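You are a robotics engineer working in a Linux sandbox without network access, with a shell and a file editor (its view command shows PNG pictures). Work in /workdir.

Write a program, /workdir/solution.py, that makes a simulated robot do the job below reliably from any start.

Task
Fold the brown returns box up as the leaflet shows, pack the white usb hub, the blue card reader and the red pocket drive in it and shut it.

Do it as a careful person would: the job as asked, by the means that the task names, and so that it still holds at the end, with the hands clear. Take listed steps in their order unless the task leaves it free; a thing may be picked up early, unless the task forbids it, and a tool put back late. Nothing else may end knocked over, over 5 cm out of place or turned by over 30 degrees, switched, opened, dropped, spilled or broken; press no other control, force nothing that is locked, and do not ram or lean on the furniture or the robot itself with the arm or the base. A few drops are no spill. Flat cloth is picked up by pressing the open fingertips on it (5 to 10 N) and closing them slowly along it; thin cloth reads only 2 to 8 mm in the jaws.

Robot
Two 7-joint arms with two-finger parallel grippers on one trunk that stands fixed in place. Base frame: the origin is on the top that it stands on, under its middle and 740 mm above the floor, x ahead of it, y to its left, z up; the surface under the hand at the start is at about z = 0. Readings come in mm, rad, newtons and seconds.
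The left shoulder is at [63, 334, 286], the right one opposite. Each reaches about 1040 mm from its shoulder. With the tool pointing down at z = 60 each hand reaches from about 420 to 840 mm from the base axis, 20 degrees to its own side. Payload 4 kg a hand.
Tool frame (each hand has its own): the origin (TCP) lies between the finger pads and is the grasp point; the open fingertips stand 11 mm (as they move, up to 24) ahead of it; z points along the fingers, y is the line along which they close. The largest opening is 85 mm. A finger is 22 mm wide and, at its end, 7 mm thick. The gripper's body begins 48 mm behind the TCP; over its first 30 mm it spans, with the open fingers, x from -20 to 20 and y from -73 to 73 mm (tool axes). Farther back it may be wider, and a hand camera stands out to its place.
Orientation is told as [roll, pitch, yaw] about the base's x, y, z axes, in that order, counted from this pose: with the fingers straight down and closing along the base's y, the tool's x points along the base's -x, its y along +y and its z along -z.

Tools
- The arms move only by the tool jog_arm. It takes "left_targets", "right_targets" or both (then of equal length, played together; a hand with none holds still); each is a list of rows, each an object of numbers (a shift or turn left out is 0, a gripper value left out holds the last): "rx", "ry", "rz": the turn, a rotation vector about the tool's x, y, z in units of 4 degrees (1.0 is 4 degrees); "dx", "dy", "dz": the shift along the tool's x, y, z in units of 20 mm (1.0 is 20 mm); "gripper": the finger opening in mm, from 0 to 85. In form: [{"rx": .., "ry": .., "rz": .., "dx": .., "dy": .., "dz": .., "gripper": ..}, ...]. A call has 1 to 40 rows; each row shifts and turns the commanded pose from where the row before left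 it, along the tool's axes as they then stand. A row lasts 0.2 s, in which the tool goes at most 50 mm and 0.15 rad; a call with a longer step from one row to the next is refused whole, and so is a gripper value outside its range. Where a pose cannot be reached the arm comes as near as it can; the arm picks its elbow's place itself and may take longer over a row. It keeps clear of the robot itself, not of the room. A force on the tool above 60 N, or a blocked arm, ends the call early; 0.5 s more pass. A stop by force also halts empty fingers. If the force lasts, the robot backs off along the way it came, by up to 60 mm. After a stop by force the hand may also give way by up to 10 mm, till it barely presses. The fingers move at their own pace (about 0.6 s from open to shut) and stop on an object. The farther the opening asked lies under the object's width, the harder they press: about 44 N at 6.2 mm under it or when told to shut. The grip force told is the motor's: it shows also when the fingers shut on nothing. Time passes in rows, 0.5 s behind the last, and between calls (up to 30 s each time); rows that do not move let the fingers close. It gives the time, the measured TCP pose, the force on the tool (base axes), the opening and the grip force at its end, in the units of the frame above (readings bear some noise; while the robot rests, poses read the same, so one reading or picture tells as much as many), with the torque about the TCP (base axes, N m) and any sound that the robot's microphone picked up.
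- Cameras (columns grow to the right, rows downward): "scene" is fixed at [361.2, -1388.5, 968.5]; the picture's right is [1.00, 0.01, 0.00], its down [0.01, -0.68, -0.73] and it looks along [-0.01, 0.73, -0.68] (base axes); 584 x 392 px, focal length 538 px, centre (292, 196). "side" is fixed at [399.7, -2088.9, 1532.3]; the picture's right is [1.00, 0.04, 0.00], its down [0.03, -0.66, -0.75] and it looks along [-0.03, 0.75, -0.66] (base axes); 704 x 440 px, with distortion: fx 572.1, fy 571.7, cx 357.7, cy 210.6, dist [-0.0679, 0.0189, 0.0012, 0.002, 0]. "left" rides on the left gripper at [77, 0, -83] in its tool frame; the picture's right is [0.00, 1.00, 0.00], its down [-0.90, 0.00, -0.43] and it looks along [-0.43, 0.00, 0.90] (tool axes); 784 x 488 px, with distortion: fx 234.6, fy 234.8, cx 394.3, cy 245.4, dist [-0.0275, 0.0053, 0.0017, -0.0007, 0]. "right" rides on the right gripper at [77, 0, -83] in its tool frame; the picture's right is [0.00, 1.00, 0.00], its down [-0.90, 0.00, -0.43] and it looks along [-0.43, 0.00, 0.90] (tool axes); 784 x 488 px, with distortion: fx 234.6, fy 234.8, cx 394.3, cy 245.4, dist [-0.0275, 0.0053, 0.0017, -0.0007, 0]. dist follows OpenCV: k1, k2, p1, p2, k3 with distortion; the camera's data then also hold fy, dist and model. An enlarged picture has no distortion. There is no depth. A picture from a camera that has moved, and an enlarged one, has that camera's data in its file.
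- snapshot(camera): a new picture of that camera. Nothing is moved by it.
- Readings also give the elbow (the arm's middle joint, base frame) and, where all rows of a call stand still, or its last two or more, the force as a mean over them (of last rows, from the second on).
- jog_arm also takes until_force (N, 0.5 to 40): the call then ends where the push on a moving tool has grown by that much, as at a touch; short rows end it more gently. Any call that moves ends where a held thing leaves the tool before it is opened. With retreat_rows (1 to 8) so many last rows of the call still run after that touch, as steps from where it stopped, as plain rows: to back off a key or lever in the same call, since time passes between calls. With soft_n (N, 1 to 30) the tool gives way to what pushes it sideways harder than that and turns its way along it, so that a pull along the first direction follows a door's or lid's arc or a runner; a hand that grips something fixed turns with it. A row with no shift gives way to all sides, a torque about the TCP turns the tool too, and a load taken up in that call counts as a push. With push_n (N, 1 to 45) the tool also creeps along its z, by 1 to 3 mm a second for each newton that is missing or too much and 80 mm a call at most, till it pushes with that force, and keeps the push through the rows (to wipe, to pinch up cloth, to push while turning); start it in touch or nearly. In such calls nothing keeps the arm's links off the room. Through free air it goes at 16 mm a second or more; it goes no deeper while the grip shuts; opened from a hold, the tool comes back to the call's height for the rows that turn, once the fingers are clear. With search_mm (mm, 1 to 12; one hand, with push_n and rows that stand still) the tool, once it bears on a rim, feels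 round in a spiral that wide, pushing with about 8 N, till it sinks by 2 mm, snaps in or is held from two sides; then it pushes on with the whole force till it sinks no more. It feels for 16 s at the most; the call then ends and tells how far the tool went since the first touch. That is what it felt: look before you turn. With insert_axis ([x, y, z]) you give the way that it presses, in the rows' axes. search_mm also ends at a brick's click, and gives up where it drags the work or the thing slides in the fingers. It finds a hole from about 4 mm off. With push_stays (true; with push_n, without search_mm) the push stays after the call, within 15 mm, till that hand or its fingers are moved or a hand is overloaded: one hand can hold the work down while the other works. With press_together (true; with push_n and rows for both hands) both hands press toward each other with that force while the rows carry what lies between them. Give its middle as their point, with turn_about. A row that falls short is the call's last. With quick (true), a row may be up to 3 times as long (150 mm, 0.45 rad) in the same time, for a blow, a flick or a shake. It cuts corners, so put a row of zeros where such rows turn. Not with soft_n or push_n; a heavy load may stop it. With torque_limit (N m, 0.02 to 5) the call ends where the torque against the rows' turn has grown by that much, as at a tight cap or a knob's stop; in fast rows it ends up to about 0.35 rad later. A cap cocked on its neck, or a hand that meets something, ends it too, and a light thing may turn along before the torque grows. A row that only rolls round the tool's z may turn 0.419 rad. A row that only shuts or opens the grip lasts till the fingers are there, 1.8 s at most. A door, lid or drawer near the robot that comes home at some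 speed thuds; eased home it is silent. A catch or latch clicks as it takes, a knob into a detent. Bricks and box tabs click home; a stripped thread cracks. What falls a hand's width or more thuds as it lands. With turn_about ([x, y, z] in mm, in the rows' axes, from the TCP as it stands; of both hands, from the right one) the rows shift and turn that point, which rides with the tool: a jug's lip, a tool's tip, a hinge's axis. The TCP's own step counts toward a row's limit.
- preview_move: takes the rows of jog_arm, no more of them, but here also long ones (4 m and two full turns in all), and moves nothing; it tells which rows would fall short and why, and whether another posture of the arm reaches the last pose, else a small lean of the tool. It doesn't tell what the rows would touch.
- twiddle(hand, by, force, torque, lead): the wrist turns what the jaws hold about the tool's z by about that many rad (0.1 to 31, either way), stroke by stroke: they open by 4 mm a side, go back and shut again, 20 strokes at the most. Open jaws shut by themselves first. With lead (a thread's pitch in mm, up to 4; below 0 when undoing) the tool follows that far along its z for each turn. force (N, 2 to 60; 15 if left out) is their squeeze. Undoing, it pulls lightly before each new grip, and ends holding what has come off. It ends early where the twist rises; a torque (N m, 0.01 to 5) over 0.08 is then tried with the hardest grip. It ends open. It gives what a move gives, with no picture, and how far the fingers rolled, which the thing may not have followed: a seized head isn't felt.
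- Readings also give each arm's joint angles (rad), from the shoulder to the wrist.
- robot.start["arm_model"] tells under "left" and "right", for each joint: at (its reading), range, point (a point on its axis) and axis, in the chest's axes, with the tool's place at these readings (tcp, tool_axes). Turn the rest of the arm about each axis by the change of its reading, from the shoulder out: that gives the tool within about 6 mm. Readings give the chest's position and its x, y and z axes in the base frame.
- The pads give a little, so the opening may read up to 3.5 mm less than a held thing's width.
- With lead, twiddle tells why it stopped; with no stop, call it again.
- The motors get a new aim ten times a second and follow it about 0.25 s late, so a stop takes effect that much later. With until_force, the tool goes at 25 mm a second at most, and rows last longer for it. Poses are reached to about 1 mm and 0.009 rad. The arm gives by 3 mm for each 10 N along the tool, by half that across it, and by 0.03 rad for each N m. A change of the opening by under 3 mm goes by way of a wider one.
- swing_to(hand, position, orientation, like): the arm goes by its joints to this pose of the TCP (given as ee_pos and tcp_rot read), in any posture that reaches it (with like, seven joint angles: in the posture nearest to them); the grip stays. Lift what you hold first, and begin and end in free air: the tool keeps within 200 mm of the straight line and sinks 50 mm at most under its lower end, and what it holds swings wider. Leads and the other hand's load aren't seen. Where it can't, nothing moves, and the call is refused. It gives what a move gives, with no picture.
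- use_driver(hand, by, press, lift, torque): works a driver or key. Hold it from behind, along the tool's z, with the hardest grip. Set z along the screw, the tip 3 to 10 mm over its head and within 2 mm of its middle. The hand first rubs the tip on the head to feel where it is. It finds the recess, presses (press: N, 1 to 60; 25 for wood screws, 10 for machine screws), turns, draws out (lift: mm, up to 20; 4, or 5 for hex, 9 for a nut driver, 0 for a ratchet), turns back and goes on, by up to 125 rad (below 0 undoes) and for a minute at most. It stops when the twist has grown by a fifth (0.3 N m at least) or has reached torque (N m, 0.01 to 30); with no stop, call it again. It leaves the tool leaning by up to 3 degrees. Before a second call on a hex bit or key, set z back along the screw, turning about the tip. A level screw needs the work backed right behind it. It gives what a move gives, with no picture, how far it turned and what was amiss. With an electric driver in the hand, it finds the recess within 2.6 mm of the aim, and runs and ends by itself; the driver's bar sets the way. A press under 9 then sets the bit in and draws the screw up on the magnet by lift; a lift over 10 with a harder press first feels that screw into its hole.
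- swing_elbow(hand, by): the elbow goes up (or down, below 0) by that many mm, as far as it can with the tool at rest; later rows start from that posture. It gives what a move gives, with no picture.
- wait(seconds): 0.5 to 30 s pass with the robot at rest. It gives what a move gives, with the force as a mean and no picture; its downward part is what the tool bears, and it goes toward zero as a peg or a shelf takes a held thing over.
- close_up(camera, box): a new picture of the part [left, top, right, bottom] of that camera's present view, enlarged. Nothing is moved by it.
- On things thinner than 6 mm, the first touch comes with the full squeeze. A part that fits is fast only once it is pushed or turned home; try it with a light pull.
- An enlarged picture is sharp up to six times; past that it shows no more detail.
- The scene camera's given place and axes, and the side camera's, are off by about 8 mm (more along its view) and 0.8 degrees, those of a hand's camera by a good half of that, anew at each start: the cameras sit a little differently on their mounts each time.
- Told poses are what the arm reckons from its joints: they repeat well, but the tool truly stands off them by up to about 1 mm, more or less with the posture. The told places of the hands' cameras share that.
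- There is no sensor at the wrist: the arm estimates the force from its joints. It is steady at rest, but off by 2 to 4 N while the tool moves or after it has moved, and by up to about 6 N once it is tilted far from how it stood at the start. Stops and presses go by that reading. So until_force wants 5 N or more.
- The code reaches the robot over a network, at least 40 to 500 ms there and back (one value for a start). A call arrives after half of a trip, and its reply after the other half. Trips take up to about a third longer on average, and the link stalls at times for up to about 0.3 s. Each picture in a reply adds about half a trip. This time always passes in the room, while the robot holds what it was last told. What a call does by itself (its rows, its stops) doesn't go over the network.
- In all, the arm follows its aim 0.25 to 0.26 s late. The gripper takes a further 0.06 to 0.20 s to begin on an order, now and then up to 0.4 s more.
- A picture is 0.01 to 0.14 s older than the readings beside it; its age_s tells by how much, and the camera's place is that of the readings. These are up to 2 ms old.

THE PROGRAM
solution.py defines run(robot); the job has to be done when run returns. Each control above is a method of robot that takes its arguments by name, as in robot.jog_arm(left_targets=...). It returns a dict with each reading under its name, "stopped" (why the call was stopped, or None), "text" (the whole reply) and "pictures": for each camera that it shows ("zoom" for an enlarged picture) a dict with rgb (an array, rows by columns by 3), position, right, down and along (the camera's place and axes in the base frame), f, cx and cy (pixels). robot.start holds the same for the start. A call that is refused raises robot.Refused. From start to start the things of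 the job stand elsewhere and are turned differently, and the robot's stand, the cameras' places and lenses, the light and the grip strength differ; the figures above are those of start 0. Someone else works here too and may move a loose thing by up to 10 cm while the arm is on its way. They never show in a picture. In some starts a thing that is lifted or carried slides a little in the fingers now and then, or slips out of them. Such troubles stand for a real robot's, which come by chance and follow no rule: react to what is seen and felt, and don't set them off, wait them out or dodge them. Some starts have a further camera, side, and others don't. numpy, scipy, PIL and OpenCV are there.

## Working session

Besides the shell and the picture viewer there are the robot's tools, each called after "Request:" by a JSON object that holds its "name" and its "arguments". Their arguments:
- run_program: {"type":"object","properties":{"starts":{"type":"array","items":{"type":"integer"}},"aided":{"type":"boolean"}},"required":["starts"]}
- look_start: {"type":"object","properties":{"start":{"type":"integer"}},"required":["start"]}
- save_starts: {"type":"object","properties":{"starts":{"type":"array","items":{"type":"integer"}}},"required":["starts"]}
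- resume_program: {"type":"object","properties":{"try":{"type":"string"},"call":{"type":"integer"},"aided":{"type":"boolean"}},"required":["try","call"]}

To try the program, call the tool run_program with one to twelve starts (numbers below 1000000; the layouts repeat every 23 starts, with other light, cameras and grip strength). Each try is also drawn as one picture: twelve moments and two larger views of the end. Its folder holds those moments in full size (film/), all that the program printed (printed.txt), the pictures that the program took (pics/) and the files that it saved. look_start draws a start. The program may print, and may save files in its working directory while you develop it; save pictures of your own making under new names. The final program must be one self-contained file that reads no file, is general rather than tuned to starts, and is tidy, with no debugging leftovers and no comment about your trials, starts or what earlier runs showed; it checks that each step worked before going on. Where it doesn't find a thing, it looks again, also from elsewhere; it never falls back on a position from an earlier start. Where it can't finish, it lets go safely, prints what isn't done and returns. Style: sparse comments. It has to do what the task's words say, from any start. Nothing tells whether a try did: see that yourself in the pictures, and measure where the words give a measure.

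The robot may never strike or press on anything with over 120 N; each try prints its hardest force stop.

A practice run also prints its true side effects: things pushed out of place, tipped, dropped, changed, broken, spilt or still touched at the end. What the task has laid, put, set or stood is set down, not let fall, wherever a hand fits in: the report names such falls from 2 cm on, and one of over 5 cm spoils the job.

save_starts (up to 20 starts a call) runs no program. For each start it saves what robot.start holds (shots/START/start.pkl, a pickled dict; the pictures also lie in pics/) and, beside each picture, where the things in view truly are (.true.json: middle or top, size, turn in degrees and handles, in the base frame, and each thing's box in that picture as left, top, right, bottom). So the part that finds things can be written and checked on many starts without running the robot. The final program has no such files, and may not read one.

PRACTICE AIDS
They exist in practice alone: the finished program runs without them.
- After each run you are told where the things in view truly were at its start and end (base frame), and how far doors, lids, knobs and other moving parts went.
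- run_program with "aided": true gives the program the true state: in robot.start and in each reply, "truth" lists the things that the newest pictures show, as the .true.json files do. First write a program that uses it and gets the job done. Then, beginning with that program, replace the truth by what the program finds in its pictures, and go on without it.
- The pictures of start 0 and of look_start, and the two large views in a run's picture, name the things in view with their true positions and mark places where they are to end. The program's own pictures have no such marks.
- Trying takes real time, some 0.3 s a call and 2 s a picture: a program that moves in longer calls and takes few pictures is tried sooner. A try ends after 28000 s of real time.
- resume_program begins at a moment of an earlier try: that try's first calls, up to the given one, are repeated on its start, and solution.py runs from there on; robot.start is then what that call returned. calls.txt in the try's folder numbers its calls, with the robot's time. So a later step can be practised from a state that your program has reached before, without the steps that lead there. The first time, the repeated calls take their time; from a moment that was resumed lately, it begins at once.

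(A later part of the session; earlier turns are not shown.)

Request:
{"name": "run_program", "arguments": {"starts": [244,246,252,254,258,261,262,263,267,269,274,256], "aided": true}}

```text
start 244: the program ran to its end; ended at 1730 s after 587 calls; force stops 0; side effects: none; picture: runs/068_start244/film.png
truly, at the start (base frame, mm): brown returns box middle [171.0, 151.0, 2.0], turned -4.0 degrees; white usb hub middle [175.0, -224.0, 9.0], turned 137.0 degrees; brown returns box inside top [171.0, 153.0, 3.0], turned -4.0 degrees; blue card reader middle [194.0, -118.0, 9.0], turned -121.0 degrees; red pocket drive middle [42.0, -182.0, 8.0], turned 69.0 degrees; box leaflet middle [483.0, 110.0, 133.0], turned -87.0 degrees; brown returns box right side middle [294.0, 143.0, 2.0], turned to 0.0 degrees (shut 90.0, open 0.0); brown returns box right back ear middle [301.0, 250.0, 2.0], turned to 0.0 degrees (shut 90.0, open 0.0); brown returns box right front ear middle [286.0, 36.0, 2.0], turned to -0.0 degrees (shut 90.0, open 0.0); brown returns box right lid wing middle [297.0, 358.0, 2.0], turned to 0.0 degrees (shut 90.0, open 0.0); brown returns box back wall middle [178.0, 259.0, 2.0], turned to -0.0 degrees (shut 90.0, open 0.0); brown returns box front wall middle [164.0, 43.0, 2.0], turned to -0.0 degrees (shut 90.0, open 0.0); brown returns box wall top middle [162.0, 13.0, 2.0], turned to -0.0 degrees (shut 90.0, open 0.0); brown returns box inner wall middle [160.0, -16.0, 2.0], turned to -0.0 degrees (shut 90.0, open 0.0); brown returns box lid middle [185.0, 362.0, 2.0], turned to 0.0 degrees (shut 90.0, open 0.0)
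truly, at the end (base frame, mm): brown returns box middle [257.0, 332.0, 2.0], turned -31.0 degrees; white usb hub middle [283.0, 376.0, 12.0], turned -31.0 degrees; brown returns box inside top [258.0, 333.0, 3.0], turned -31.0 degrees; blue card reader middle [291.0, 303.0, 12.0], turned 149.0 degrees; red pocket drive middle [221.0, 344.0, 11.0], turned -32.0 degrees; brown returns box lid middle [260.0, 338.0, 51.0], turned to 94.7 degrees (shut 90.0, open 0.0); brown returns box right lid wing middle [338.0, 289.0, 31.0], turned to 91.4 degrees (shut 90.0, open 0.0); brown returns box right side middle [340.0, 282.0, 28.0], turned to 89.7 degrees (shut 90.0, open 0.0); brown returns box wall top middle [217.0, 264.0, 55.0], turned to 82.0 degrees (shut 90.0, open 0.0); brown returns box right front ear middle [274.0, 230.0, 28.0], turned to 89.6 degrees (shut 90.0, open 0.0); brown returns box right back ear middle [355.0, 364.0, 28.0], turned to 89.5 degrees (shut 90.0, open 0.0); brown returns box inner wall middle [219.0, 267.0, 29.0], turned to 97.1 degrees (shut 90.0, open 0.0); brown returns box lid flap middle [221.0, 271.0, 26.0], turned to 85.1 degrees (shut 90.0, open 0.0); brown returns box front wall middle [215.0, 261.0, 28.0], turned to 89.5 degrees (shut 90.0, open 0.0); brown returns box back wall middle [299.0, 402.0, 28.0], turned to 87.8 degrees (shut 90.0, open 0.0); brown returns box left front ear middle [159.0, 299.0, 28.0], turned to 89.6 degrees (shut 90.0, open 0.0)
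truly, parts that move: brown returns box right side turns from 90 (shut) to 0 (open) degrees: 0 at the start, 0 to 146.5 on the way, 89.7 at the end; brown returns box right back ear turns from 90 (shut) to 0 (open) degrees: 0 at the start, -27.9 to 145.4 on the way, 89.5 at the end; brown returns box right front ear turns from 90 (shut) to 0 (open) degrees: -0 at the start, -27.9 to 144.5 on the way, 89.6 at the end; brown returns box right lid wing turns from 90 (shut) to 0 (open) degrees: 0 at the start, 0 to 155.3 on the way, 91.4 at the end; brown returns box back wall turns from 90 (shut) to 0 (open) degrees: -0 at the start, -0.9 to 90.5 on the way, 87.8 at the end; brown returns box front wall turns from 90 (shut) to 0 (open) degrees: -0 at the start, -0.1 to 91.2 on the way, 89.5 at the end; brown returns box wall top turns from 90 (shut) to 0 (open) degrees: -0 at the start, -0.1 to 98.1 on the way, 82 at the end; brown returns box inner wall turns from 90 (shut) to 0 (open) degrees: -0 at the start, -0 to 107.9 on the way, 97.1 at the end
    drift 5.5 mm 0.5 deg over 25 mm 0 deg pack [ 0.6  0.8 -0.5  2.1  0.5  0.8  2.7]
#530 t1582 r2558     drift 5.6 mm 0.5 deg over 0 mm 0 deg grip [ 0.6  0.8 -0.5  2.1  0.5  0.8  2.7]
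#530 t1582 r2558     clasp r tip [ 171.7 -415.6    6.1] F [1.  0.6 0.5] op 42.1 
#531 t1585 r2561     drift 5.8 mm 0.3 deg over 148 mm 30 deg transfer [ 0.7  0.8 -0.5  1.7  0.2  1.   2.4]
#534 t1590 r2568   glance r err[-0.9 -1.9 0.9] held err[1.9 -1.9 0.8] (77, 0)
#536 t1597 r2574     down 0 stopped in row 20 (right hand): the forc r tip [43.7 -6.4  9.4] F [-1.   3.3  1.9] op 42.1 
#539 t1600 r2578   spot blue True err[-1.4 -1.2 0.6] (32, 0)
#539 t1600 r2579 transfer white usb hub left [ 173.5 -223.2] [283. 372.]
#545 t1616 r2591   spot white True err[1.3 0.5 0.1] (44, 0)
#548 t1622 r2595     clasp l tip [ 206.4 -517.5    5.9] F [ 0.8 -2.1  0.1] op 32.0 
#552 t1633 r2607   glance l err[2.4 0.4 0.8] held err[1.9 -1.9 0.8] (73, 0)
#554 t1640 r2613     down 0 stopped in row 20 (left hand): the force l tip [-1.9 51.4  9. ] F [-0.1 -0.5  1.4] op 32.0 
#557 t1643 r2617   spot white True err[1.0 0.5 0.8] (44, 0)
#560 t1651 r2624   look err[1.1 -0.8 0.7] (221, 0) ear-- 83/90 ear+- 83/90 | true (255 329 -31.0) 
#560 t1651 r2624 team 21.0 left 3 [   0.  -106.    49.5] [-0.   5.3 -8.5]
#565 t1668 r2635   glance r err[-0.3 -3.5 0.5] held err[1.1 -0.8 0.7] (95, 0)
#566 t1668 r2637   glance l err[2.2 -2.2 0.7] held err[1.1 -0.8 0.7] (29, 1)
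#568 t1672 r2642   glance l err[2.0 -2.1 0.5] held err[1.1 -0.8 0.7] (34, 1)
#569 t1682 r2651     hooked l tip [ 0.1 17.2 81.8] F [0.  1.3 0.4] op 40.6 
#570 t1685 r2655     (-105, 108) r tip [   0.4 -113.3  102.6] F [-1.7  0.  -1.8] op 0.0 
#571 t1689 r2659     (-64, 85) r tip [  0.6 -73.8  79. ] F [ 0.9 -2.6 -0.9] op 0.0 
#572 t1690 r2661     (-62, 84) r tip [  0.8 -71.   78.3] F [ 1.3 -3.  -0.7] op 0.0 
#573 t1693 r2664     pressed l tip [ 0.1 17.9 78.4] F [-1.9  1.   7.8] op 41.0 
#574 t1695 r2667     (-62, 71) r tip [  0.3 -71.7  65.3] F [-1.1 -1.3 -0.8] op 0.0 
#575 t1698 r2670     pressed l tip [ 0.4 17.8 68. ] F [-0.6  0.9 13.3] op 41.3 
#576 t1701 r2674     (-100, 74) r tip [  -0.1 -108.7   68.7] F [-1.6  1.5 -3.1] op 0.0 
#578 t1706 r2680     shut l tip [-0.  16.7 56.8] F [-0.9 -1.  13.4] op 41.0 
#587 t1729 r2703   look err[0.6 0.8 0.4] (139, 0) back 91/88 lid 88/95 flap 86/85 ear-- 80/90 ear+- 80/90 ear++ 83/90 | true (257 332 -31.0) side+=90 ear++=90 back=88 lid=95 ear-+=90 flap=85
#587 t1729 r2703 DONE
#587 t1729 r2703 memory 242 cpu 236

start 246: the program ran to its end; ended at 1397 s after 564 calls; force stops 0; side effects: none; picture: runs/068_start246/film.png
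truly, at the start (base frame, mm): brown returns box middle [198.0, 122.0, 2.0], turned 11.0 degrees; white usb hub middle [61.0, -144.0, 9.0], turned 14.0 degrees; brown returns box inside top [198.0, 124.0, 3.0], turned 11.0 degrees; blue card reader middle [360.0, -198.0, 9.0], turned 121.0 degrees; red pocket drive middle [217.0, -118.0, 8.0], turned 17.0 degrees; box leaflet middle [458.0, 207.0, 133.0], turned -82.0 degrees; brown returns box right side middle [319.0, 146.0, 2.0], turned to 0.0 degrees (shut 90.0, open 0.0); brown returns box right front ear middle [340.0, 41.0, 2.0], turned to -0.0 degrees (shut 90.0, open 0.0); brown returns box right back ear middle [298.0, 252.0, 2.0], turned to 0.0 degrees (shut 90.0, open 0.0); brown returns box front wall middle [220.0, 16.0, 2.0], turned to -0.0 degrees (shut 90.0, open 0.0); brown returns box wall top middle [225.0, -13.0, 2.0], turned to -0.0 degrees (shut 90.0, open 0.0); brown returns box right lid wing middle [267.0, 355.0, 2.0], turned to 0.0 degrees (shut 90.0, open 0.0); brown returns box back wall middle [177.0, 228.0, 2.0], turned to -0.0 degrees (shut 90.0, open 0.0); brown returns box inner wall middle [231.0, -42.0, 2.0], turned to -0.0 degrees (shut 90.0, open 0.0)
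truly, at the end (base frame, mm): brown returns box middle [357.0, -255.0, 2.0], turned 7.0 degrees; white usb hub middle [350.0, -205.0, 12.0], turned -172.0 degrees; brown returns box inside top [357.0, -253.0, 3.0], turned 7.0 degrees; blue card reader middle [403.0, -257.0, 12.0], turned 7.0 degrees; red pocket drive middle [321.0, -269.0, 11.0], turned 6.0 degrees; brown returns box lid middle [356.0, -248.0, 51.0], turned to 94.5 degrees (shut 90.0, open 0.0); brown returns box back wall middle [346.0, -173.0, 28.0], turned to 87.8 degrees (shut 90.0, open 0.0); brown returns box right back ear middle [414.0, -168.0, 28.0], turned to 89.7 degrees (shut 90.0, open 0.0); brown returns box left back ear middle [280.0, -186.0, 28.0], turned to 89.7 degrees (shut 90.0, open 0.0); brown returns box right lid wing middle [448.0, -239.0, 31.0], turned to 89.3 degrees (shut 90.0, open 0.0); brown returns box right side middle [453.0, -242.0, 28.0], turned to 89.7 degrees (shut 90.0, open 0.0); brown returns box wall top middle [367.0, -333.0, 55.0], turned to 82.0 degrees (shut 90.0, open 0.0); brown returns box left lid wing middle [266.0, -262.0, 31.0], turned to 91.7 degrees (shut 90.0, open 0.0); brown returns box left side middle [261.0, -267.0, 28.0], turned to 89.7 degrees (shut 90.0, open 0.0); brown returns box lid flap middle [366.0, -324.0, 26.0], turned to 85.3 degrees (shut 90.0, open 0.0); brown returns box inner wall middle [367.0, -329.0, 29.0], turned to 97.1 degrees (shut 90.0, open 0.0)
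truly, parts that move: brown returns box right side turns from 90 (shut) to 0 (open) degrees: 0 at the start, 0 to 146.6 on the way, 89.7 at the end; brown returns box right front ear turns from 90 (shut) to 0 (open) degrees: -0 at the start, -27.9 to 144 on the way, 89.6 at the end; brown returns box right back ear turns from 90 (shut) to 0 (open) degrees: 0 at the start, -27.9 to 145.7 on the way, 89.7 at the end; brown returns box front wall turns from 90 (shut) to 0 (open) degrees: -0 at the start, -0.1 to 91.6 on the way, 89.5 at the end; brown returns box wall top turns from 90 (shut) to 0 (open) degrees: -0 at the start, -0.4 to 98.2 on the way, 82 at the end; brown returns box right lid wing turns from 90 (shut) to 0 (open) degrees: 0 at the start, 0 to 151.2 on the way, 89.3 at the end; brown returns box back wall turns from 90 (shut) to 0 (open) degrees: -0 at the start, -0.3 to 90.6 on the way, 87.8 at the end; brown returns box inner wall turns from 90 (shut) to 0 (open) degrees: -0 at the start, -0 to 109.1 on the way, 97.1 at the end
 r2389   spot red True err[1.0 -0.3 0.2] (39, 0)
#499 t1261 r2390 transfer blue card reader right [ 557.6 -391.5] [ 403. -259.]
#504 t1270 r2398   spot blue True err[-0.4 -1.8 0.0] (40, 0)
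#507 t1276 r2401     clasp r tip [ 181.6 -156.9    2.3] F [-0.6  1.6  1.6] op 42.0 
#511 t1281 r2409   glance r err[0.1 -0.2 0.2] held err[0.6 -0.7 0.3] (53, 0)
#513 t1288 r2416     down 0 stopped in row 20 (right hand): the forc r tip [44.  -6.   5.3] F [-0.5  1.   2.9] op 42.0 
#516 t1290 r2419   spot blue True err[-0.5 -1.0 -0.1] (32, 0)
#516 t1290 r2419 transfer white usb hub left [   2.8 -146.3] [ 351.  -207.2]
#521 t1301 r2427   spot white True err[1.3 -0.5 -0.5] (44, 0)
#524 t1306 r2430     clasp l tip [-337.3  157.     2.1] F [ 0.2  2.4 -0.1] op 31.9 
#528 t1316 r2440   glance l err[1.5 1.8 -0.0] held err[0.6 -0.7 0.3] (76, 1)
#530 t1322 r2446     down 0 stopped in row 20 (left hand): the force l tip [ 0.2 51.7  5.3] F [-1.3  0.8  0.9] op 31.9 
#533 t1325 r2449   spot white True err[-2.6 -0.0 -0.7] (44, 0)
#536 t1329 r2454   look err[1.2 0.8 0.0] (178, 0) ear-- 82/90 | true (357 -258 7.0) 
#536 t1329 r2454 team 26.0 left 3 [   4.9 -106.    48.6] [-2.9  5.3 -8. ]
#542 t1344 r2464   glance r err[1.2 -1.6 0.3] held err[1.2 0.8 0.0] (104, 0)
#543 t1344 r2466   glance l err[-0.7 1.2 0.0] held err[1.2 0.8 0.0] (106, 6)
#545 t1348 r2470   glance l err[-0.5 1.2 0.1] held err[1.2 0.8 0.0] (106, 6)
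#546 t1357 r2479     hooked l tip [-0.1 17.6 82.2] F [0.3 4.2 1.5] op 39.6 
#547 t1360 r2483     (-105, 108) r tip [  -2.1 -113.4  103.2] F [-0.1 -0.5 -1.6] op 0.0 
#548 t1363 r2488     (-64, 85) r tip [ -2.6 -73.9  80.5] F [-1.4 -1.9 -1.8] op 0.0 
#549 t1364 r2489     (-62, 84) r tip [ -2.5 -71.4  78.6] F [ 0.7 -1.8 -1.3] op 0.0 
#550 t1366 r2492     pressed l tip [-0.2 16.3 77.9] F [-0.5  3.4  6.1] op 40.0 
#551 t1369 r2495     (-62, 71) r tip [ -2.  -72.6  65.4] F [-1.1 -4.  -0.4] op 0.0 
#552 t1371 r2498     pressed l tip [ 0.3 15.3 70. ] F [-0.3  5.8 15.6] op 41.2 
#553 t1373 r2501     (-100, 74) r tip [  -1.9 -109.8   69.1] F [-0.   1.5 -1.8] op 0.0 
#555 t1378 r2507     shut l tip [-0.3 13.8 57.2] F [-0.9  2.9 14. ] op 40.8 
#557 t1386 r2516     drift 12.3 mm 0.5 deg over 90 mm 0 deg perform [ 1.1  0.7  0.2  1.5 -0.5  0.7 -2.4]
#564 t1397 r2529   look err[0.8 1.0 0.1] (140, 0) back 89/88 lid 88/94 flap 85/85 ear-- 81/90 ear-+ 82/90 ear++ 83/90 | true (357 -255 7.0) side+=90 ear++=90 back=88 lid=94 ear-+=90 flap=85
#564 t1397 r2529 DONE
#564 t1397 r2529 memory 249 cpu 301

start 252: the program ran to its end; ended at 1697 s after 587 calls; force stops 0; side effects: ret hub was dropped, not set down; white usb hub was let fall 5 cm into its place; picture: runs/068_start252/film.png
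truly, at the start (base frame, mm): brown returns box middle [245.0, -306.0, 2.0], turned 44.0 degrees; white usb hub middle [475.0, -635.0, 9.0], turned 104.0 degrees; brown returns box inside top [244.0, -305.0, 3.0], turned 44.0 degrees; blue card reader middle [448.0, -490.0, 9.0], turned -36.0 degrees; red pocket drive middle [559.0, -428.0, 8.0], turned -60.0 degrees; box leaflet middle [420.0, -53.0, 133.0], turned -55.0 degrees; brown returns box right back ear middle [259.0, -143.0, 2.0], turned to 0.0 degrees (shut 90.0, open 0.0); brown returns box inner wall middle [361.0, -427.0, 2.0], turned to -0.0 degrees (shut 90.0, open 0.0); brown returns box right side middle [333.0, -220.0, 2.0], turned to 0.0 degrees (shut 90.0, open 0.0); brown returns box wall top middle [340.0, -405.0, 2.0], turned to -0.0 degrees (shut 90.0, open 0.0); brown returns box right lid wing middle [177.0, -73.0, 2.0], turned to 0.0 degrees (shut 90.0, open 0.0); brown returns box front wall middle [320.0, -384.0, 2.0], turned to -0.0 degrees (shut 90.0, open 0.0); brown returns box left front ear middle [231.0, -469.0, 2.0], turned to -0.0 degrees (shut 90.0, open 0.0); brown returns box right front ear middle [408.0, -298.0, 2.0], turned to -0.0 degrees (shut 90.0, open 0.0); brown returns box back wall middle [170.0, -228.0, 2.0], turned to -0.0 degrees (shut 90.0, open 0.0); brown returns box lid middle [98.0, -154.0, 2.0], turned to 0.0 degrees (shut 90.0, open 0.0)
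truly, at the end (base frame, mm): brown returns box middle [263.0, -337.0, 2.0], turned -160.0 degrees; white usb hub middle [315.0, -361.0, 12.0], turned -153.0 degrees; brown returns box inside top [263.0, -338.0, 3.0], turned -160.0 degrees; blue card reader middle [220.0, -345.0, 12.0], turned 21.0 degrees; red pocket drive middle [301.0, -313.0, 11.0], turned 20.0 degrees; box leaflet middle [540.0, -216.0, 133.0], turned -109.0 degrees; brown returns box left front ear middle [299.0, -241.0, 27.0], turned to 89.6 degrees (shut 90.0, open 0.0); brown returns box wall top middle [236.0, -263.0, 55.0], turned to 82.4 degrees (shut 90.0, open 0.0); brown returns box lid flap middle [333.0, -534.0, 174.0], turned to 65.6 degrees (shut 90.0, open 0.0); brown returns box left side middle [353.0, -305.0, 28.0], turned to 91.4 degrees (shut 90.0, open 0.0); brown returns box front wall middle [235.0, -260.0, 28.0], turned to 89.5 degrees (shut 90.0, open 0.0); brown returns box inner wall middle [238.0, -266.0, 29.0], turned to 96.7 degrees (shut 90.0, open 0.0); brown returns box left lid wing middle [401.0, -455.0, 110.0], turned to 93.5 degrees (shut 90.0, open 0.0); brown returns box right front ear middle [174.0, -285.0, 27.0], turned to 89.6 degrees (shut 90.0, open 0.0); brown returns box lid middle [320.0, -498.0, 94.0], turned to 12.1 degrees (shut 90.0, open 0.0); brown returns box left back ear middle [352.0, -389.0, 27.0], turned to 88.0 degrees (shut 90.0, open 0.0)
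truly, parts that move: brown returns box right back ear turns from 90 (shut) to 0 (open) degrees: 0 at the start, -25 to 144.9 on the way, 88 at the end; brown returns box inner wall turns from 90 (shut) to 0 (open) degrees: -0 at the start, -0.2 to 109.4 on the way, 96.7 at the end; brown returns box right side turns from 90 (shut) to 0 (open) degrees: 0 at the start, 0 to 145.2 on the way, 91.4 at the end; brown returns box wall top turns from 90 (shut) to 0 (open) degrees: -0 at the start, -0 to 98 on the way, 82.4 at the end; brown returns box right lid wing turns from 90 (shut) to 0 (open) degrees: 0 at the start, 0 to 157.3 on the way, 93.6 at the end; brown returns box front wall turns from 90 (shut) to 0 (open) degrees: -0 at the start, -0 to 91 on the way, 89.5 at the end; brown returns box left front ear turns from 90 (shut) to 0 (open) degrees: -0 at the start, -22.4 to 145.9 on the way, 89.6 at the end; brown returns box right front ear turns from 90 (shut) to 0 (open) degrees: -0 at the start, -25 to 144.7 on the way, 89.6 at the end
 drift 5.2 mm 0.4 deg over 185 mm 53 deg transfer [-0.4  0.9 -0.4  1.4 -0.   0.9  1.8]
#484 t1339 r2336   glance NO r held err[46.0 31.0 10.5] (4, 69)
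Trouble: the box is not where it was
#485 t1342 r2341   ! stopped in row 8 (right hand): the arm was blocked (hand on something outside); the comman 
Trouble: the right hand was stopped: stopped in row 8 (right hand): the arm was blocked (hand on something outside); 
#490 t1352 r2354   look err[-0.5 -0.1 -0.2] (151, 1) ear-- 82/90 | true (222 -361 -167.0) ear++=88 side+=91 back=41 side-=91 ear-+=88
#490 t1352 r2354 == step 13 lid place (268 -333 -157.1)
#490 t1352 r2359 slide left 5 5 5.7
Trouble: no free way for the left hand
#495 t1375 r2385   look err[-1.5 -0.7 -0.2] (127, 1) ear-- 81/90 | true (222 -361 -167.0) 
#495 t1375 r2385 == step 13 lid place (268 -333 -157.1)
#495 t1375 r2389 slide left 5 5 4.0
Trouble: no free way for the left hand
#499 t1394 r2411   look err[-1.6 -0.8 -0.1] (140, 0) ear-- 81/90 | true (222 -361 -167.0) 
#499 t1394 r2411 == step 13 lid place (268 -333 -157.1)
#499 t1394 r2415 slide left 5 5 3.2
Trouble: no free way for the left hand
#503 t1413 r2438   look err[-1.6 -0.8 -0.1] (150, 1) ear-- 81/90 | true (222 -361 -167.0) 
#503 t1413 r2438 == step 13 lid place (268 -333 -157.1)
#503 t1413 r2442 slide right 5 5 0.2
#509 t1428 r2455   glance r err[-0.9 -1.0 -0.0] held err[-1.6 -0.8 -0.1] (54, 1)
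#511 t1431 r2457     clasp r tip [ 16.4 -78.3  19.5] F [-0.4 -0.8 -0.4] op 9.6 
#519 t1446 r2475   hunt ['red pocket drive']
#535 t1504 r2525   ! stopped (left hand): the arm was blocked (upper arm on something outside); the commanded p 
Trouble: the left arm was stopped on its way
#549 t1550 r2570   ! stopped (left hand): the arm was blocked (forearm on something outside); the commanded pos 
Trouble: the left arm was stopped on its way
Trouble: the red pocket drive is not to be seen
#553 t1571 r2590   hunt ['red pocket drive']
#569 t1632 r2638   ! stopped (left hand): the arm was blocked (upper arm on something outside); the commanded p 
Trouble: the left arm was stopped on its way
#584 t1682 r2680   ! stopped (left hand): the arm was blocked (forearm on something outside); the commanded pos 
Trouble: the left arm was stopped on its way
#585 t1684 r2682   ! stopped (left hand): the arm was blocked (forearm on something outside); the commanded pos 
Trouble: the left arm was stopped on its way
#587 t1697 r2692 FAILED the red pocket drive is not to be seen
#587 t1697 r2692 memory 244 cpu 323

start 254: the program ran to its end; ended at 1666 s after 586 calls; force stops 0; side effects: none; picture: runs/068_start254/film.png
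truly, at the start (base frame, mm): brown returns box middle [147.0, 180.0, 2.0], turned 6.0 degrees; white usb hub middle [220.0, -244.0, 9.0], turned 34.0 degrees; brown returns box inside top [147.0, 181.0, 3.0], turned 6.0 degrees; blue card reader middle [8.0, -226.0, 9.0], turned 8.0 degrees; red pocket drive middle [169.0, -126.0, 8.0], turned 103.0 degrees; box leaflet middle [498.0, 158.0, 133.0], turned -84.0 degrees; brown returns box right front ear middle [280.0, 85.0, 2.0], turned to -0.0 degrees (shut 90.0, open 0.0); brown returns box right side middle [269.0, 192.0, 2.0], turned to 0.0 degrees (shut 90.0, open 0.0)
truly, at the end (base frame, mm): brown returns box middle [247.0, 417.0, 2.0], turned 7.0 degrees; brown returns box inside top [247.0, 418.0, 3.0], turned 7.0 degrees; blue card reader middle [292.0, 414.0, 12.0], turned 7.0 degrees; red pocket drive middle [206.0, 403.0, 11.0], turned 7.0 degrees; brown returns box wall top middle [257.0, 339.0, 55.0], turned to 81.4 degrees (shut 90.0, open 0.0); brown returns box lid middle [246.0, 424.0, 51.0], turned to 94.7 degrees (shut 90.0, open 0.0); brown returns box inner wall middle [256.0, 343.0, 29.0], turned to 97.8 degrees (shut 90.0, open 0.0); brown returns box front wall middle [257.0, 335.0, 28.0], turned to 89.5 degrees (shut 90.0, open 0.0); brown returns box lid flap middle [256.0, 347.0, 26.0], turned to 85.1 degrees (shut 90.0, open 0.0); brown returns box right front ear middle [323.0, 347.0, 28.0], turned to 89.6 degrees (shut 90.0, open 0.0); brown returns box left lid wing middle [155.0, 410.0, 31.0], turned to 90.1 degrees (shut 90.0, open 0.0); brown returns box left side middle [151.0, 405.0, 28.0], turned to 89.7 degrees (shut 90.0, open 0.0); brown returns box right lid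 wing middle [337.0, 433.0, 31.0], turned to 90.3 degrees (shut 90.0, open 0.0); brown returns box right side middle [343.0, 429.0, 28.0], turned to 89.7 degrees (shut 90.0, open 0.0); brown returns box back wall middle [236.0, 499.0, 28.0], turned to 87.8 degrees (shut 90.0, open 0.0); brown returns box left back ear middle [170.0, 486.0, 28.0], turned to 89.5 degrees (shut 90.0, open 0.0)
truly, parts that move: brown returns box right front ear turns from 90 (shut) to 0 (open) degrees: -0 at the start, -27.9 to 145 on the way, 89.6 at the end; brown returns box right side turns from 90 (shut) to 0 (open) degrees: 0 at the start, 0 to 146.7 on the way, 89.7 at the end; brown returns box right back ear turns from 90 (shut) to 0 (open) degrees: 0 at the start, -27.9 to 145.1 on the way, 89.5 at the end; brown returns box back wall turns from 90 (shut) to 0 (open) degrees: -0 at the start, -0.9 to 90.5 on the way, 87.8 at the end; brown returns box right lid wing turns from 90 (shut) to 0 (open) degrees: 0 at the start, 0 to 152.9 on the way, 90.3 at the end; brown returns box lid turns from 90 (shut) to 0 (open) degrees: 0 at the start, -0.4 to 94.7 on the way, 94.7 at the end; brown returns box front wall turns from 90 (shut) to 0 (open) degrees: -0 at the start, -0 to 90.7 on the way, 89.5 at the end; brown returns box left back ear turns from 90 (shut) to 0 (open) degrees: 0 at the start, -26.9 to 145.4 on the way, 89.5 at the end
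 -1.5 0.1] (84, 0)
#534 t1531 r2565     down 0 stopped in row 20 (left hand): the force l tip [43.8 -6.5  9. ] F [-2.5  0.3  2. ] op 41.9 
#537 t1535 r2569   spot blue True err[-0.2 -1.1 0.0] (32, 0)
#537 t1535 r2569 transfer white usb hub left [ 214.6 -247.4] [240.4 467.1]
#541 t1545 r2577   spot white True err[-0.8 -1.3 -0.0] (44, 0)
#542 t1547 r2578     drift 5.2 mm 2.9 deg over 64 mm 0 deg transfer [ 0.8  1.  -0.6  1.4  0.3  0.8  1.2]
#543 t1549 r2579     drift 5.2 mm 2.9 deg over 25 mm 0 deg pack [ 0.8  1.  -0.6  1.4  0.3  0.8  1.2]
#544 t1551 r2580     drift 5.2 mm 3.0 deg over 0 mm 0 deg grip [ 0.8  1.  -0.6  1.4  0.3  0.8  1.2]
#544 t1551 r2580     clasp l tip [-114.2 -654.6    6.2] F [-1.6  0.9 -0.4] op 32.0 
#545 t1555 r2583     drift 16.2 mm 3.0 deg over 237 mm 7 deg transfer [ 0.3  0.8 -0.8  2.1  0.3  0.5  1.4]
#548 t1561 r2591   glance l err[-0.1 -0.9 0.2] held err[-0.2 -1.5 0.1] (78, 0)
#550 t1568 r2596     down 0 stopped in row 20 (left hand): the force l tip [-0.3 51.4  9.4] F [-2.1 -0.8  1.4] op 32.0 
#553 t1571 r2600   spot white True err[-0.9 -1.6 -0.4] (42, 0)
#556 t1579 r2606   look err[-0.4 -1.6 0.0] (229, 0) ear-- 84/90 ear+- 83/90 | true (247 417 7.0) 
#556 t1579 r2606 team 17.2 left 3 [   6.2 -103.2   52. ] [-3.2  3.7 -8.7]
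#564 t1602 r2624   glance r err[3.4 -0.1 0.1] held err[-0.4 -1.6 0.0] (95, 2)
#565 t1602 r2626   glance l err[0.4 -1.4 0.5] held err[-0.4 -1.6 0.0] (82, 0)
#567 t1607 r2630   glance l err[0.3 -1.4 0.4] held err[-0.4 -1.6 0.0] (88, 0)
#568 t1616 r2638     hooked l tip [-0.2 17.5 82.9] F [-0.8  3.2  0.5] op 40.8 
#569 t1620 r2642     (-105, 108) r tip [  -1.4 -114.6  103.9] F [-1.4 -1.8 -0.7] op 0.0 
#570 t1623 r2647     (-64, 85) r tip [ -1.6 -74.6  81.1] F [-2.5 -4.1 -1.4] op 0.0 
#571 t1625 r2649     (-62, 84) r tip [ -1.6 -72.5  80.2] F [-3.  -1.8 -1.6] op 0.0 
#572 t1627 r2652     pressed l tip [ 0.1 17.9 77.9] F [-3.   3.5  7.3] op 40.8 
#573 t1629 r2655     (-62, 71) r tip [ -1.2 -72.6  67.3] F [-1.8 -4.7 -0.1] op 0.0 
#574 t1632 r2658     pressed l tip [-0.2 17.3 70.5] F [-1.6  0.6 14.3] op 40.8 
#575 t1634 r2661     (-100, 74) r tip [  -1.4 -109.6   70.1] F [-2.3  0.3 -0.5] op 0.0 
#577 t1639 r2667     shut l tip [-0.4 16.1 57.1] F [-2.8 -0.8 14.5] op 40.8 
#586 t1665 r2691   look err[-1.4 -0.4 0.0] (159, 0) back 87/88 lid 89/95 flap 85/85 ear-- 83/90 ear-+ 83/90 ear+- 83/90 ear++ 81/90 | true (247 417 7.0) ear++=90 back=88 lid=95 ear-+=90 flap=85
#586 t1665 r2691 DONE
#586 t1665 r2691 memory 242 cpu 251

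start 258: the program ran to its end; ended at 2365 s after 822 calls; force stops 0; side effects: none; picture: runs/068_start258/film.png
truly, at the start (base frame, mm): brown returns box middle [115.0, 156.0, 2.0], turned 10.0 degrees; white usb hub middle [191.0, -253.0, 9.0], turned 161.0 degrees; brown returns box inside top [114.0, 158.0, 3.0], turned 10.0 degrees; blue card reader middle [208.0, -120.0, 9.0], turned 91.0 degrees; red pocket drive middle [354.0, -99.0, 8.0], turned 4.0 degrees; box leaflet middle [470.0, 247.0, 133.0], turned -103.0 degrees; brown returns box right side middle [236.0, 179.0, 2.0], turned to 0.0 degrees (shut 90.0, open 0.0); brown returns box right front ear middle [255.0, 73.0, 2.0], turned to -0.0 degrees (shut 90.0, open 0.0); brown returns box right back ear middle [216.0, 284.0, 2.0], turned to 0.0 degrees (shut 90.0, open 0.0); brown returns box inner wall middle [145.0, -8.0, 2.0], turned to -0.0 degrees (shut 90.0, open 0.0); brown returns box wall top middle [140.0, 21.0, 2.0], turned to -0.0 degrees (shut 90.0, open 0.0)
truly, at the end (base frame, mm): brown returns box middle [331.0, -318.0, 2.0], turned 7.0 degrees; white usb hub middle [326.0, -268.0, 12.0], turned 7.0 degrees; brown returns box inside top [331.0, -316.0, 3.0], turned 7.0 degrees; blue card reader middle [378.0, -321.0, 12.0], turned 7.0 degrees; red pocket drive middle [296.0, -331.0, 11.0], turned -174.0 degrees; brown returns box lid middle [330.0, -311.0, 51.0], turned to 94.4 degrees (shut 90.0, open 0.0); brown returns box left lid wing middle [240.0, -325.0, 31.0], turned to 91.3 degrees (shut 90.0, open 0.0); brown returns box left side middle [235.0, -330.0, 28.0], turned to 89.7 degrees (shut 90.0, open 0.0); brown returns box wall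 top middle [341.0, -396.0, 55.0], turned to 82.5 degrees (shut 90.0, open 0.0); brown returns box left back ear middle [254.0, -249.0, 28.0], turned to 89.5 degrees (shut 90.0, open 0.0); brown returns box back wall middle [320.0, -236.0, 28.0], turned to 88.0 degrees (shut 90.0, open 0.0); brown returns box inner wall middle [340.0, -392.0, 29.0], turned to 96.7 degrees (shut 90.0, open 0.0); brown returns box lid flap middle [340.0, -387.0, 26.0], turned to 85.4 degrees (shut 90.0, open 0.0); brown returns box front wall middle [341.0, -399.0, 28.0], turned to 89.5 degrees (shut 90.0, open 0.0); brown returns box right back ear middle [387.0, -231.0, 28.0], turned to 89.5 degrees (shut 90.0, open 0.0); brown returns box right lid wing middle [421.0, -302.0, 31.0], turned to 91.0 degrees (shut 90.0, open 0.0)
truly, parts that move: brown returns box right side turns from 90 (shut) to 0 (open) degrees: 0 at the start, 0 to 145.6 on the way, 89.7 at the end; brown returns box right front ear turns from 90 (shut) to 0 (open) degrees: -0 at the start, -26.1 to 145.7 on the way, 89.6 at the end; brown returns box right back ear turns from 90 (shut) to 0 (open) degrees: 0 at the start, -26.1 to 144.7 on the way, 89.5 at the end; brown returns box inner wall turns from 90 (shut) to 0 (open) degrees: -0 at the start, -0.2 to 108.8 on the way, 96.7 at the end; brown returns box wall top turns from 90 (shut) to 0 (open) degrees: -0 at the start, -0.1 to 97.2 on the way, 82.5 at the end; brown returns box back wall turns from 90 (shut) to 0 (open) degrees: -0 at the start, -0.6 to 90.5 on the way, 88 at the end; brown returns box right lid wing turns from 90 (shut) to 0 (open) degrees: 0 at the start, 0 to 154 on the way, 91 at the end; brown returns box front wall turns from 90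 (shut) to 0 (open) degrees: -0 at the start, -0.8 to 91.2 on the way, 89.5 at the end
eft hand was stopped: stopped in row 10 (left hand): the held thing left the tool; the commanded pose 
#769 t2229 r3149   spot white False err[0.6 1.4 0.1] (44, 0)
#772 t2235 r3155   look err[1.1 -1.6 -0.7] (216, 0) ear+- 83/90 | true (330 -318 8.0) 
#772 t2235 r3155 transfer white usb hub left [  28.8 -183.4] [ 324.5 -268.1]
#776 t2249 r3164   spot white True err[0.0 0.2 0.1] (44, 0)
#779 t2254 r3168     clasp l tip [-282.4  171.8    6.7] F [ 0.8 -1.  -0.2] op 32.0 
#783 t2264 r3178   glance l err[-0.3 0.8 -0.8] held err[1.1 -1.6 -0.7] (45, 14)
#785 t2271 r3184     down 0 stopped in row 20 (left hand): the force l tip [-0.7 51.5  9.6] F [0.9 0.4 0.9] op 32.0 
#788 t2274 r3188   spot white True err[-0.6 0.4 -0.3] (44, 0)
#791 t2281 r3195   look err[1.1 -1.7 -0.7] (220, 0) ear+- 84/90 | true (330 -318 8.0) 
Trouble: not all items are in the box
#793 t2283 r3198   look err[1.2 -1.8 -0.7] (217, 0) | true (330 -318 8.0) 
#793 t2283 r3198 == step 13 lid place (321 -317 7.5)
#793 t2283 r3198 team 31.4 left 3 [   4.9 -106.    48.6] [-2.9  5.3 -8. ]
#799 t2304 r3214   glance r err[2.4 -2.5 -0.8] held err[1.2 -1.8 -0.7] (106, 3)
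#800 t2304 r3216   glance l err[-0.8 -0.1 -0.5] held err[1.2 -1.8 -0.7] (108, 4)
#802 t2308 r3220   glance l err[-0.7 -0.2 -0.4] held err[1.2 -1.8 -0.7] (108, 4)
#803 t2318 r3230     hooked l tip [-0.1 17.8 82.3] F [0.8 1.7 0.2] op 40.4 
#804 t2321 r3235     (-105, 108) r tip [  -2.2 -113.7  103.5] F [ 0.9  0.8 -1.6] op 0.0 
#805 t2324 r3240     (-64, 85) r tip [ -2.3 -73.5  80.5] F [ 2.  -1.8 -0.1] op 0.0 
#806 t2326 r3242     (-62, 84) r tip [ -2.2 -71.4  78. ] F [-0.4 -2.2  0.9] op 0.0 
#807 t2328 r3245     pressed l tip [ 0.2 15.6 76.8] F [-0.4  3.1  8.6] op 40.4 
#808 t2330 r3248     (-62, 71) r tip [ -1.6 -72.6  65.4] F [ 0.6 -5.6 -0.4] op 0.0 
#809 t2333 r3251     pressed l tip [ 1.1 15.6 69.4] F [-1.4  5.5 16. ] op 41.2 
#810 t2334 r3253   ! stopped in row 4 (left hand): the held thing left the tool; the commanded pose is now the  
#811 t2336 r3256     (-100, 74) r tip [  -1.8 -109.6   68.4] F [ 1.1  3.1 -0.9] op 0.0 
#813 t2341 r3263     shut l tip [ 0.8 13.4 57.2] F [ 0.6  2.1 14.1] op 40.4 
#815 t2350 r3272     drift 11.7 mm 0.5 deg over 90 mm 0 deg perform [ 1.3  0.8  0.3  1.3 -0.5  0.8 -2.5]
#822 t2364 r3288   look err[-0.5 1.5 0.1] (152, 0) back 88/88 lid 87/94 flap 81/85 ear-+ 82/90 ear+- 82/90 ear++ 82/90 | true (331 -318 7.0) ear++=90 back=88 lid=94 ear-+=90 flap=85
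#822 t2364 r3288 DONE
#822 t2364 r3288 memory 258 cpu 408

start 261: the program ran to its end; ended at 1414 s after 578 calls; force stops 0; side effects: none; picture: runs/068_start261/film.png
truly, at the start (base frame, mm): brown returns box middle [166.0, 127.0, 2.0], turned 3.0 degrees; white usb hub middle [63.0, -221.0, 9.0], turned 40.0 degrees; brown returns box inside top [166.0, 129.0, 3.0], turned 3.0 degrees; blue card reader middle [254.0, -170.0, 9.0], turned 6.0 degrees; red pocket drive middle [420.0, -66.0, 8.0], turned -102.0 degrees; box leaflet middle [459.0, 229.0, 133.0], turned -72.0 degrees; brown returns box right side middle [289.0, 133.0, 2.0], turned to 0.0 degrees (shut 90.0, open 0.0); brown returns box right back ear middle [284.0, 240.0, 2.0], turned to 0.0 degrees (shut 90.0, open 0.0); brown returns box right front ear middle [294.0, 25.0, 2.0], turned to -0.0 degrees (shut 90.0, open 0.0); brown returns box right lid wing middle [268.0, 347.0, 2.0], turned to 0.0 degrees (shut 90.0, open 0.0); brown returns box back wall middle [161.0, 235.0, 2.0], turned to -0.0 degrees (shut 90.0, open 0.0); brown returns box front wall middle [171.0, 19.0, 2.0], turned to -0.0 degrees (shut 90.0, open 0.0); brown returns box wall top middle [173.0, -11.0, 2.0], turned to -0.0 degrees (shut 90.0, open 0.0); brown returns box inner wall middle [174.0, -41.0, 2.0], turned to -0.0 degrees (shut 90.0, open 0.0)
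truly, at the end (base frame, mm): brown returns box middle [343.0, -290.0, 2.0], turned 7.0 degrees; white usb hub middle [502.0, -339.0, 9.0], turned 89.0 degrees; brown returns box inside top [342.0, -288.0, 3.0], turned 7.0 degrees; blue card reader middle [387.0, -293.0, 12.0], turned 7.0 degrees; red pocket drive middle [304.0, -303.0, 11.0], turned -173.0 degrees; brown returns box lid flap middle [320.0, -98.0, 183.0], turned to 68.6 degrees (shut 90.0, open 0.0); brown returns box left lid wing middle [235.0, -154.0, 115.0], turned to 94.5 degrees (shut 90.0, open 0.0); brown returns box lid middle [323.0, -128.0, 101.0], turned to 13.2 degrees (shut 90.0, open 0.0); brown returns box right lid wing middle [414.0, -133.0, 115.0], turned to 96.9 degrees (shut 90.0, open 0.0); brown returns box left back ear middle [266.0, -218.0, 29.0], turned to 85.6 degrees (shut 90.0, open 0.0); brown returns box left side middle [246.0, -301.0, 28.0], turned to 89.0 degrees (shut 90.0, open 0.0); brown returns box back wall middle [331.0, -190.0, 20.0], turned to 43.0 degrees (shut 90.0, open 0.0); brown returns box wall top middle [352.0, -368.0, 55.0], turned to 85.5 degrees (shut 90.0, open 0.0); brown returns box right back ear middle [400.0, -202.0, 29.0], turned to 85.7 degrees (shut 90.0, open 0.0); brown returns box left front ear middle [285.0, -376.0, 29.0], turned to 89.6 degrees (shut 90.0, open 0.0); brown returns box inner wall middle [351.0, -364.0, 29.0], turned to 93.7 degrees (shut 90.0, open 0.0)
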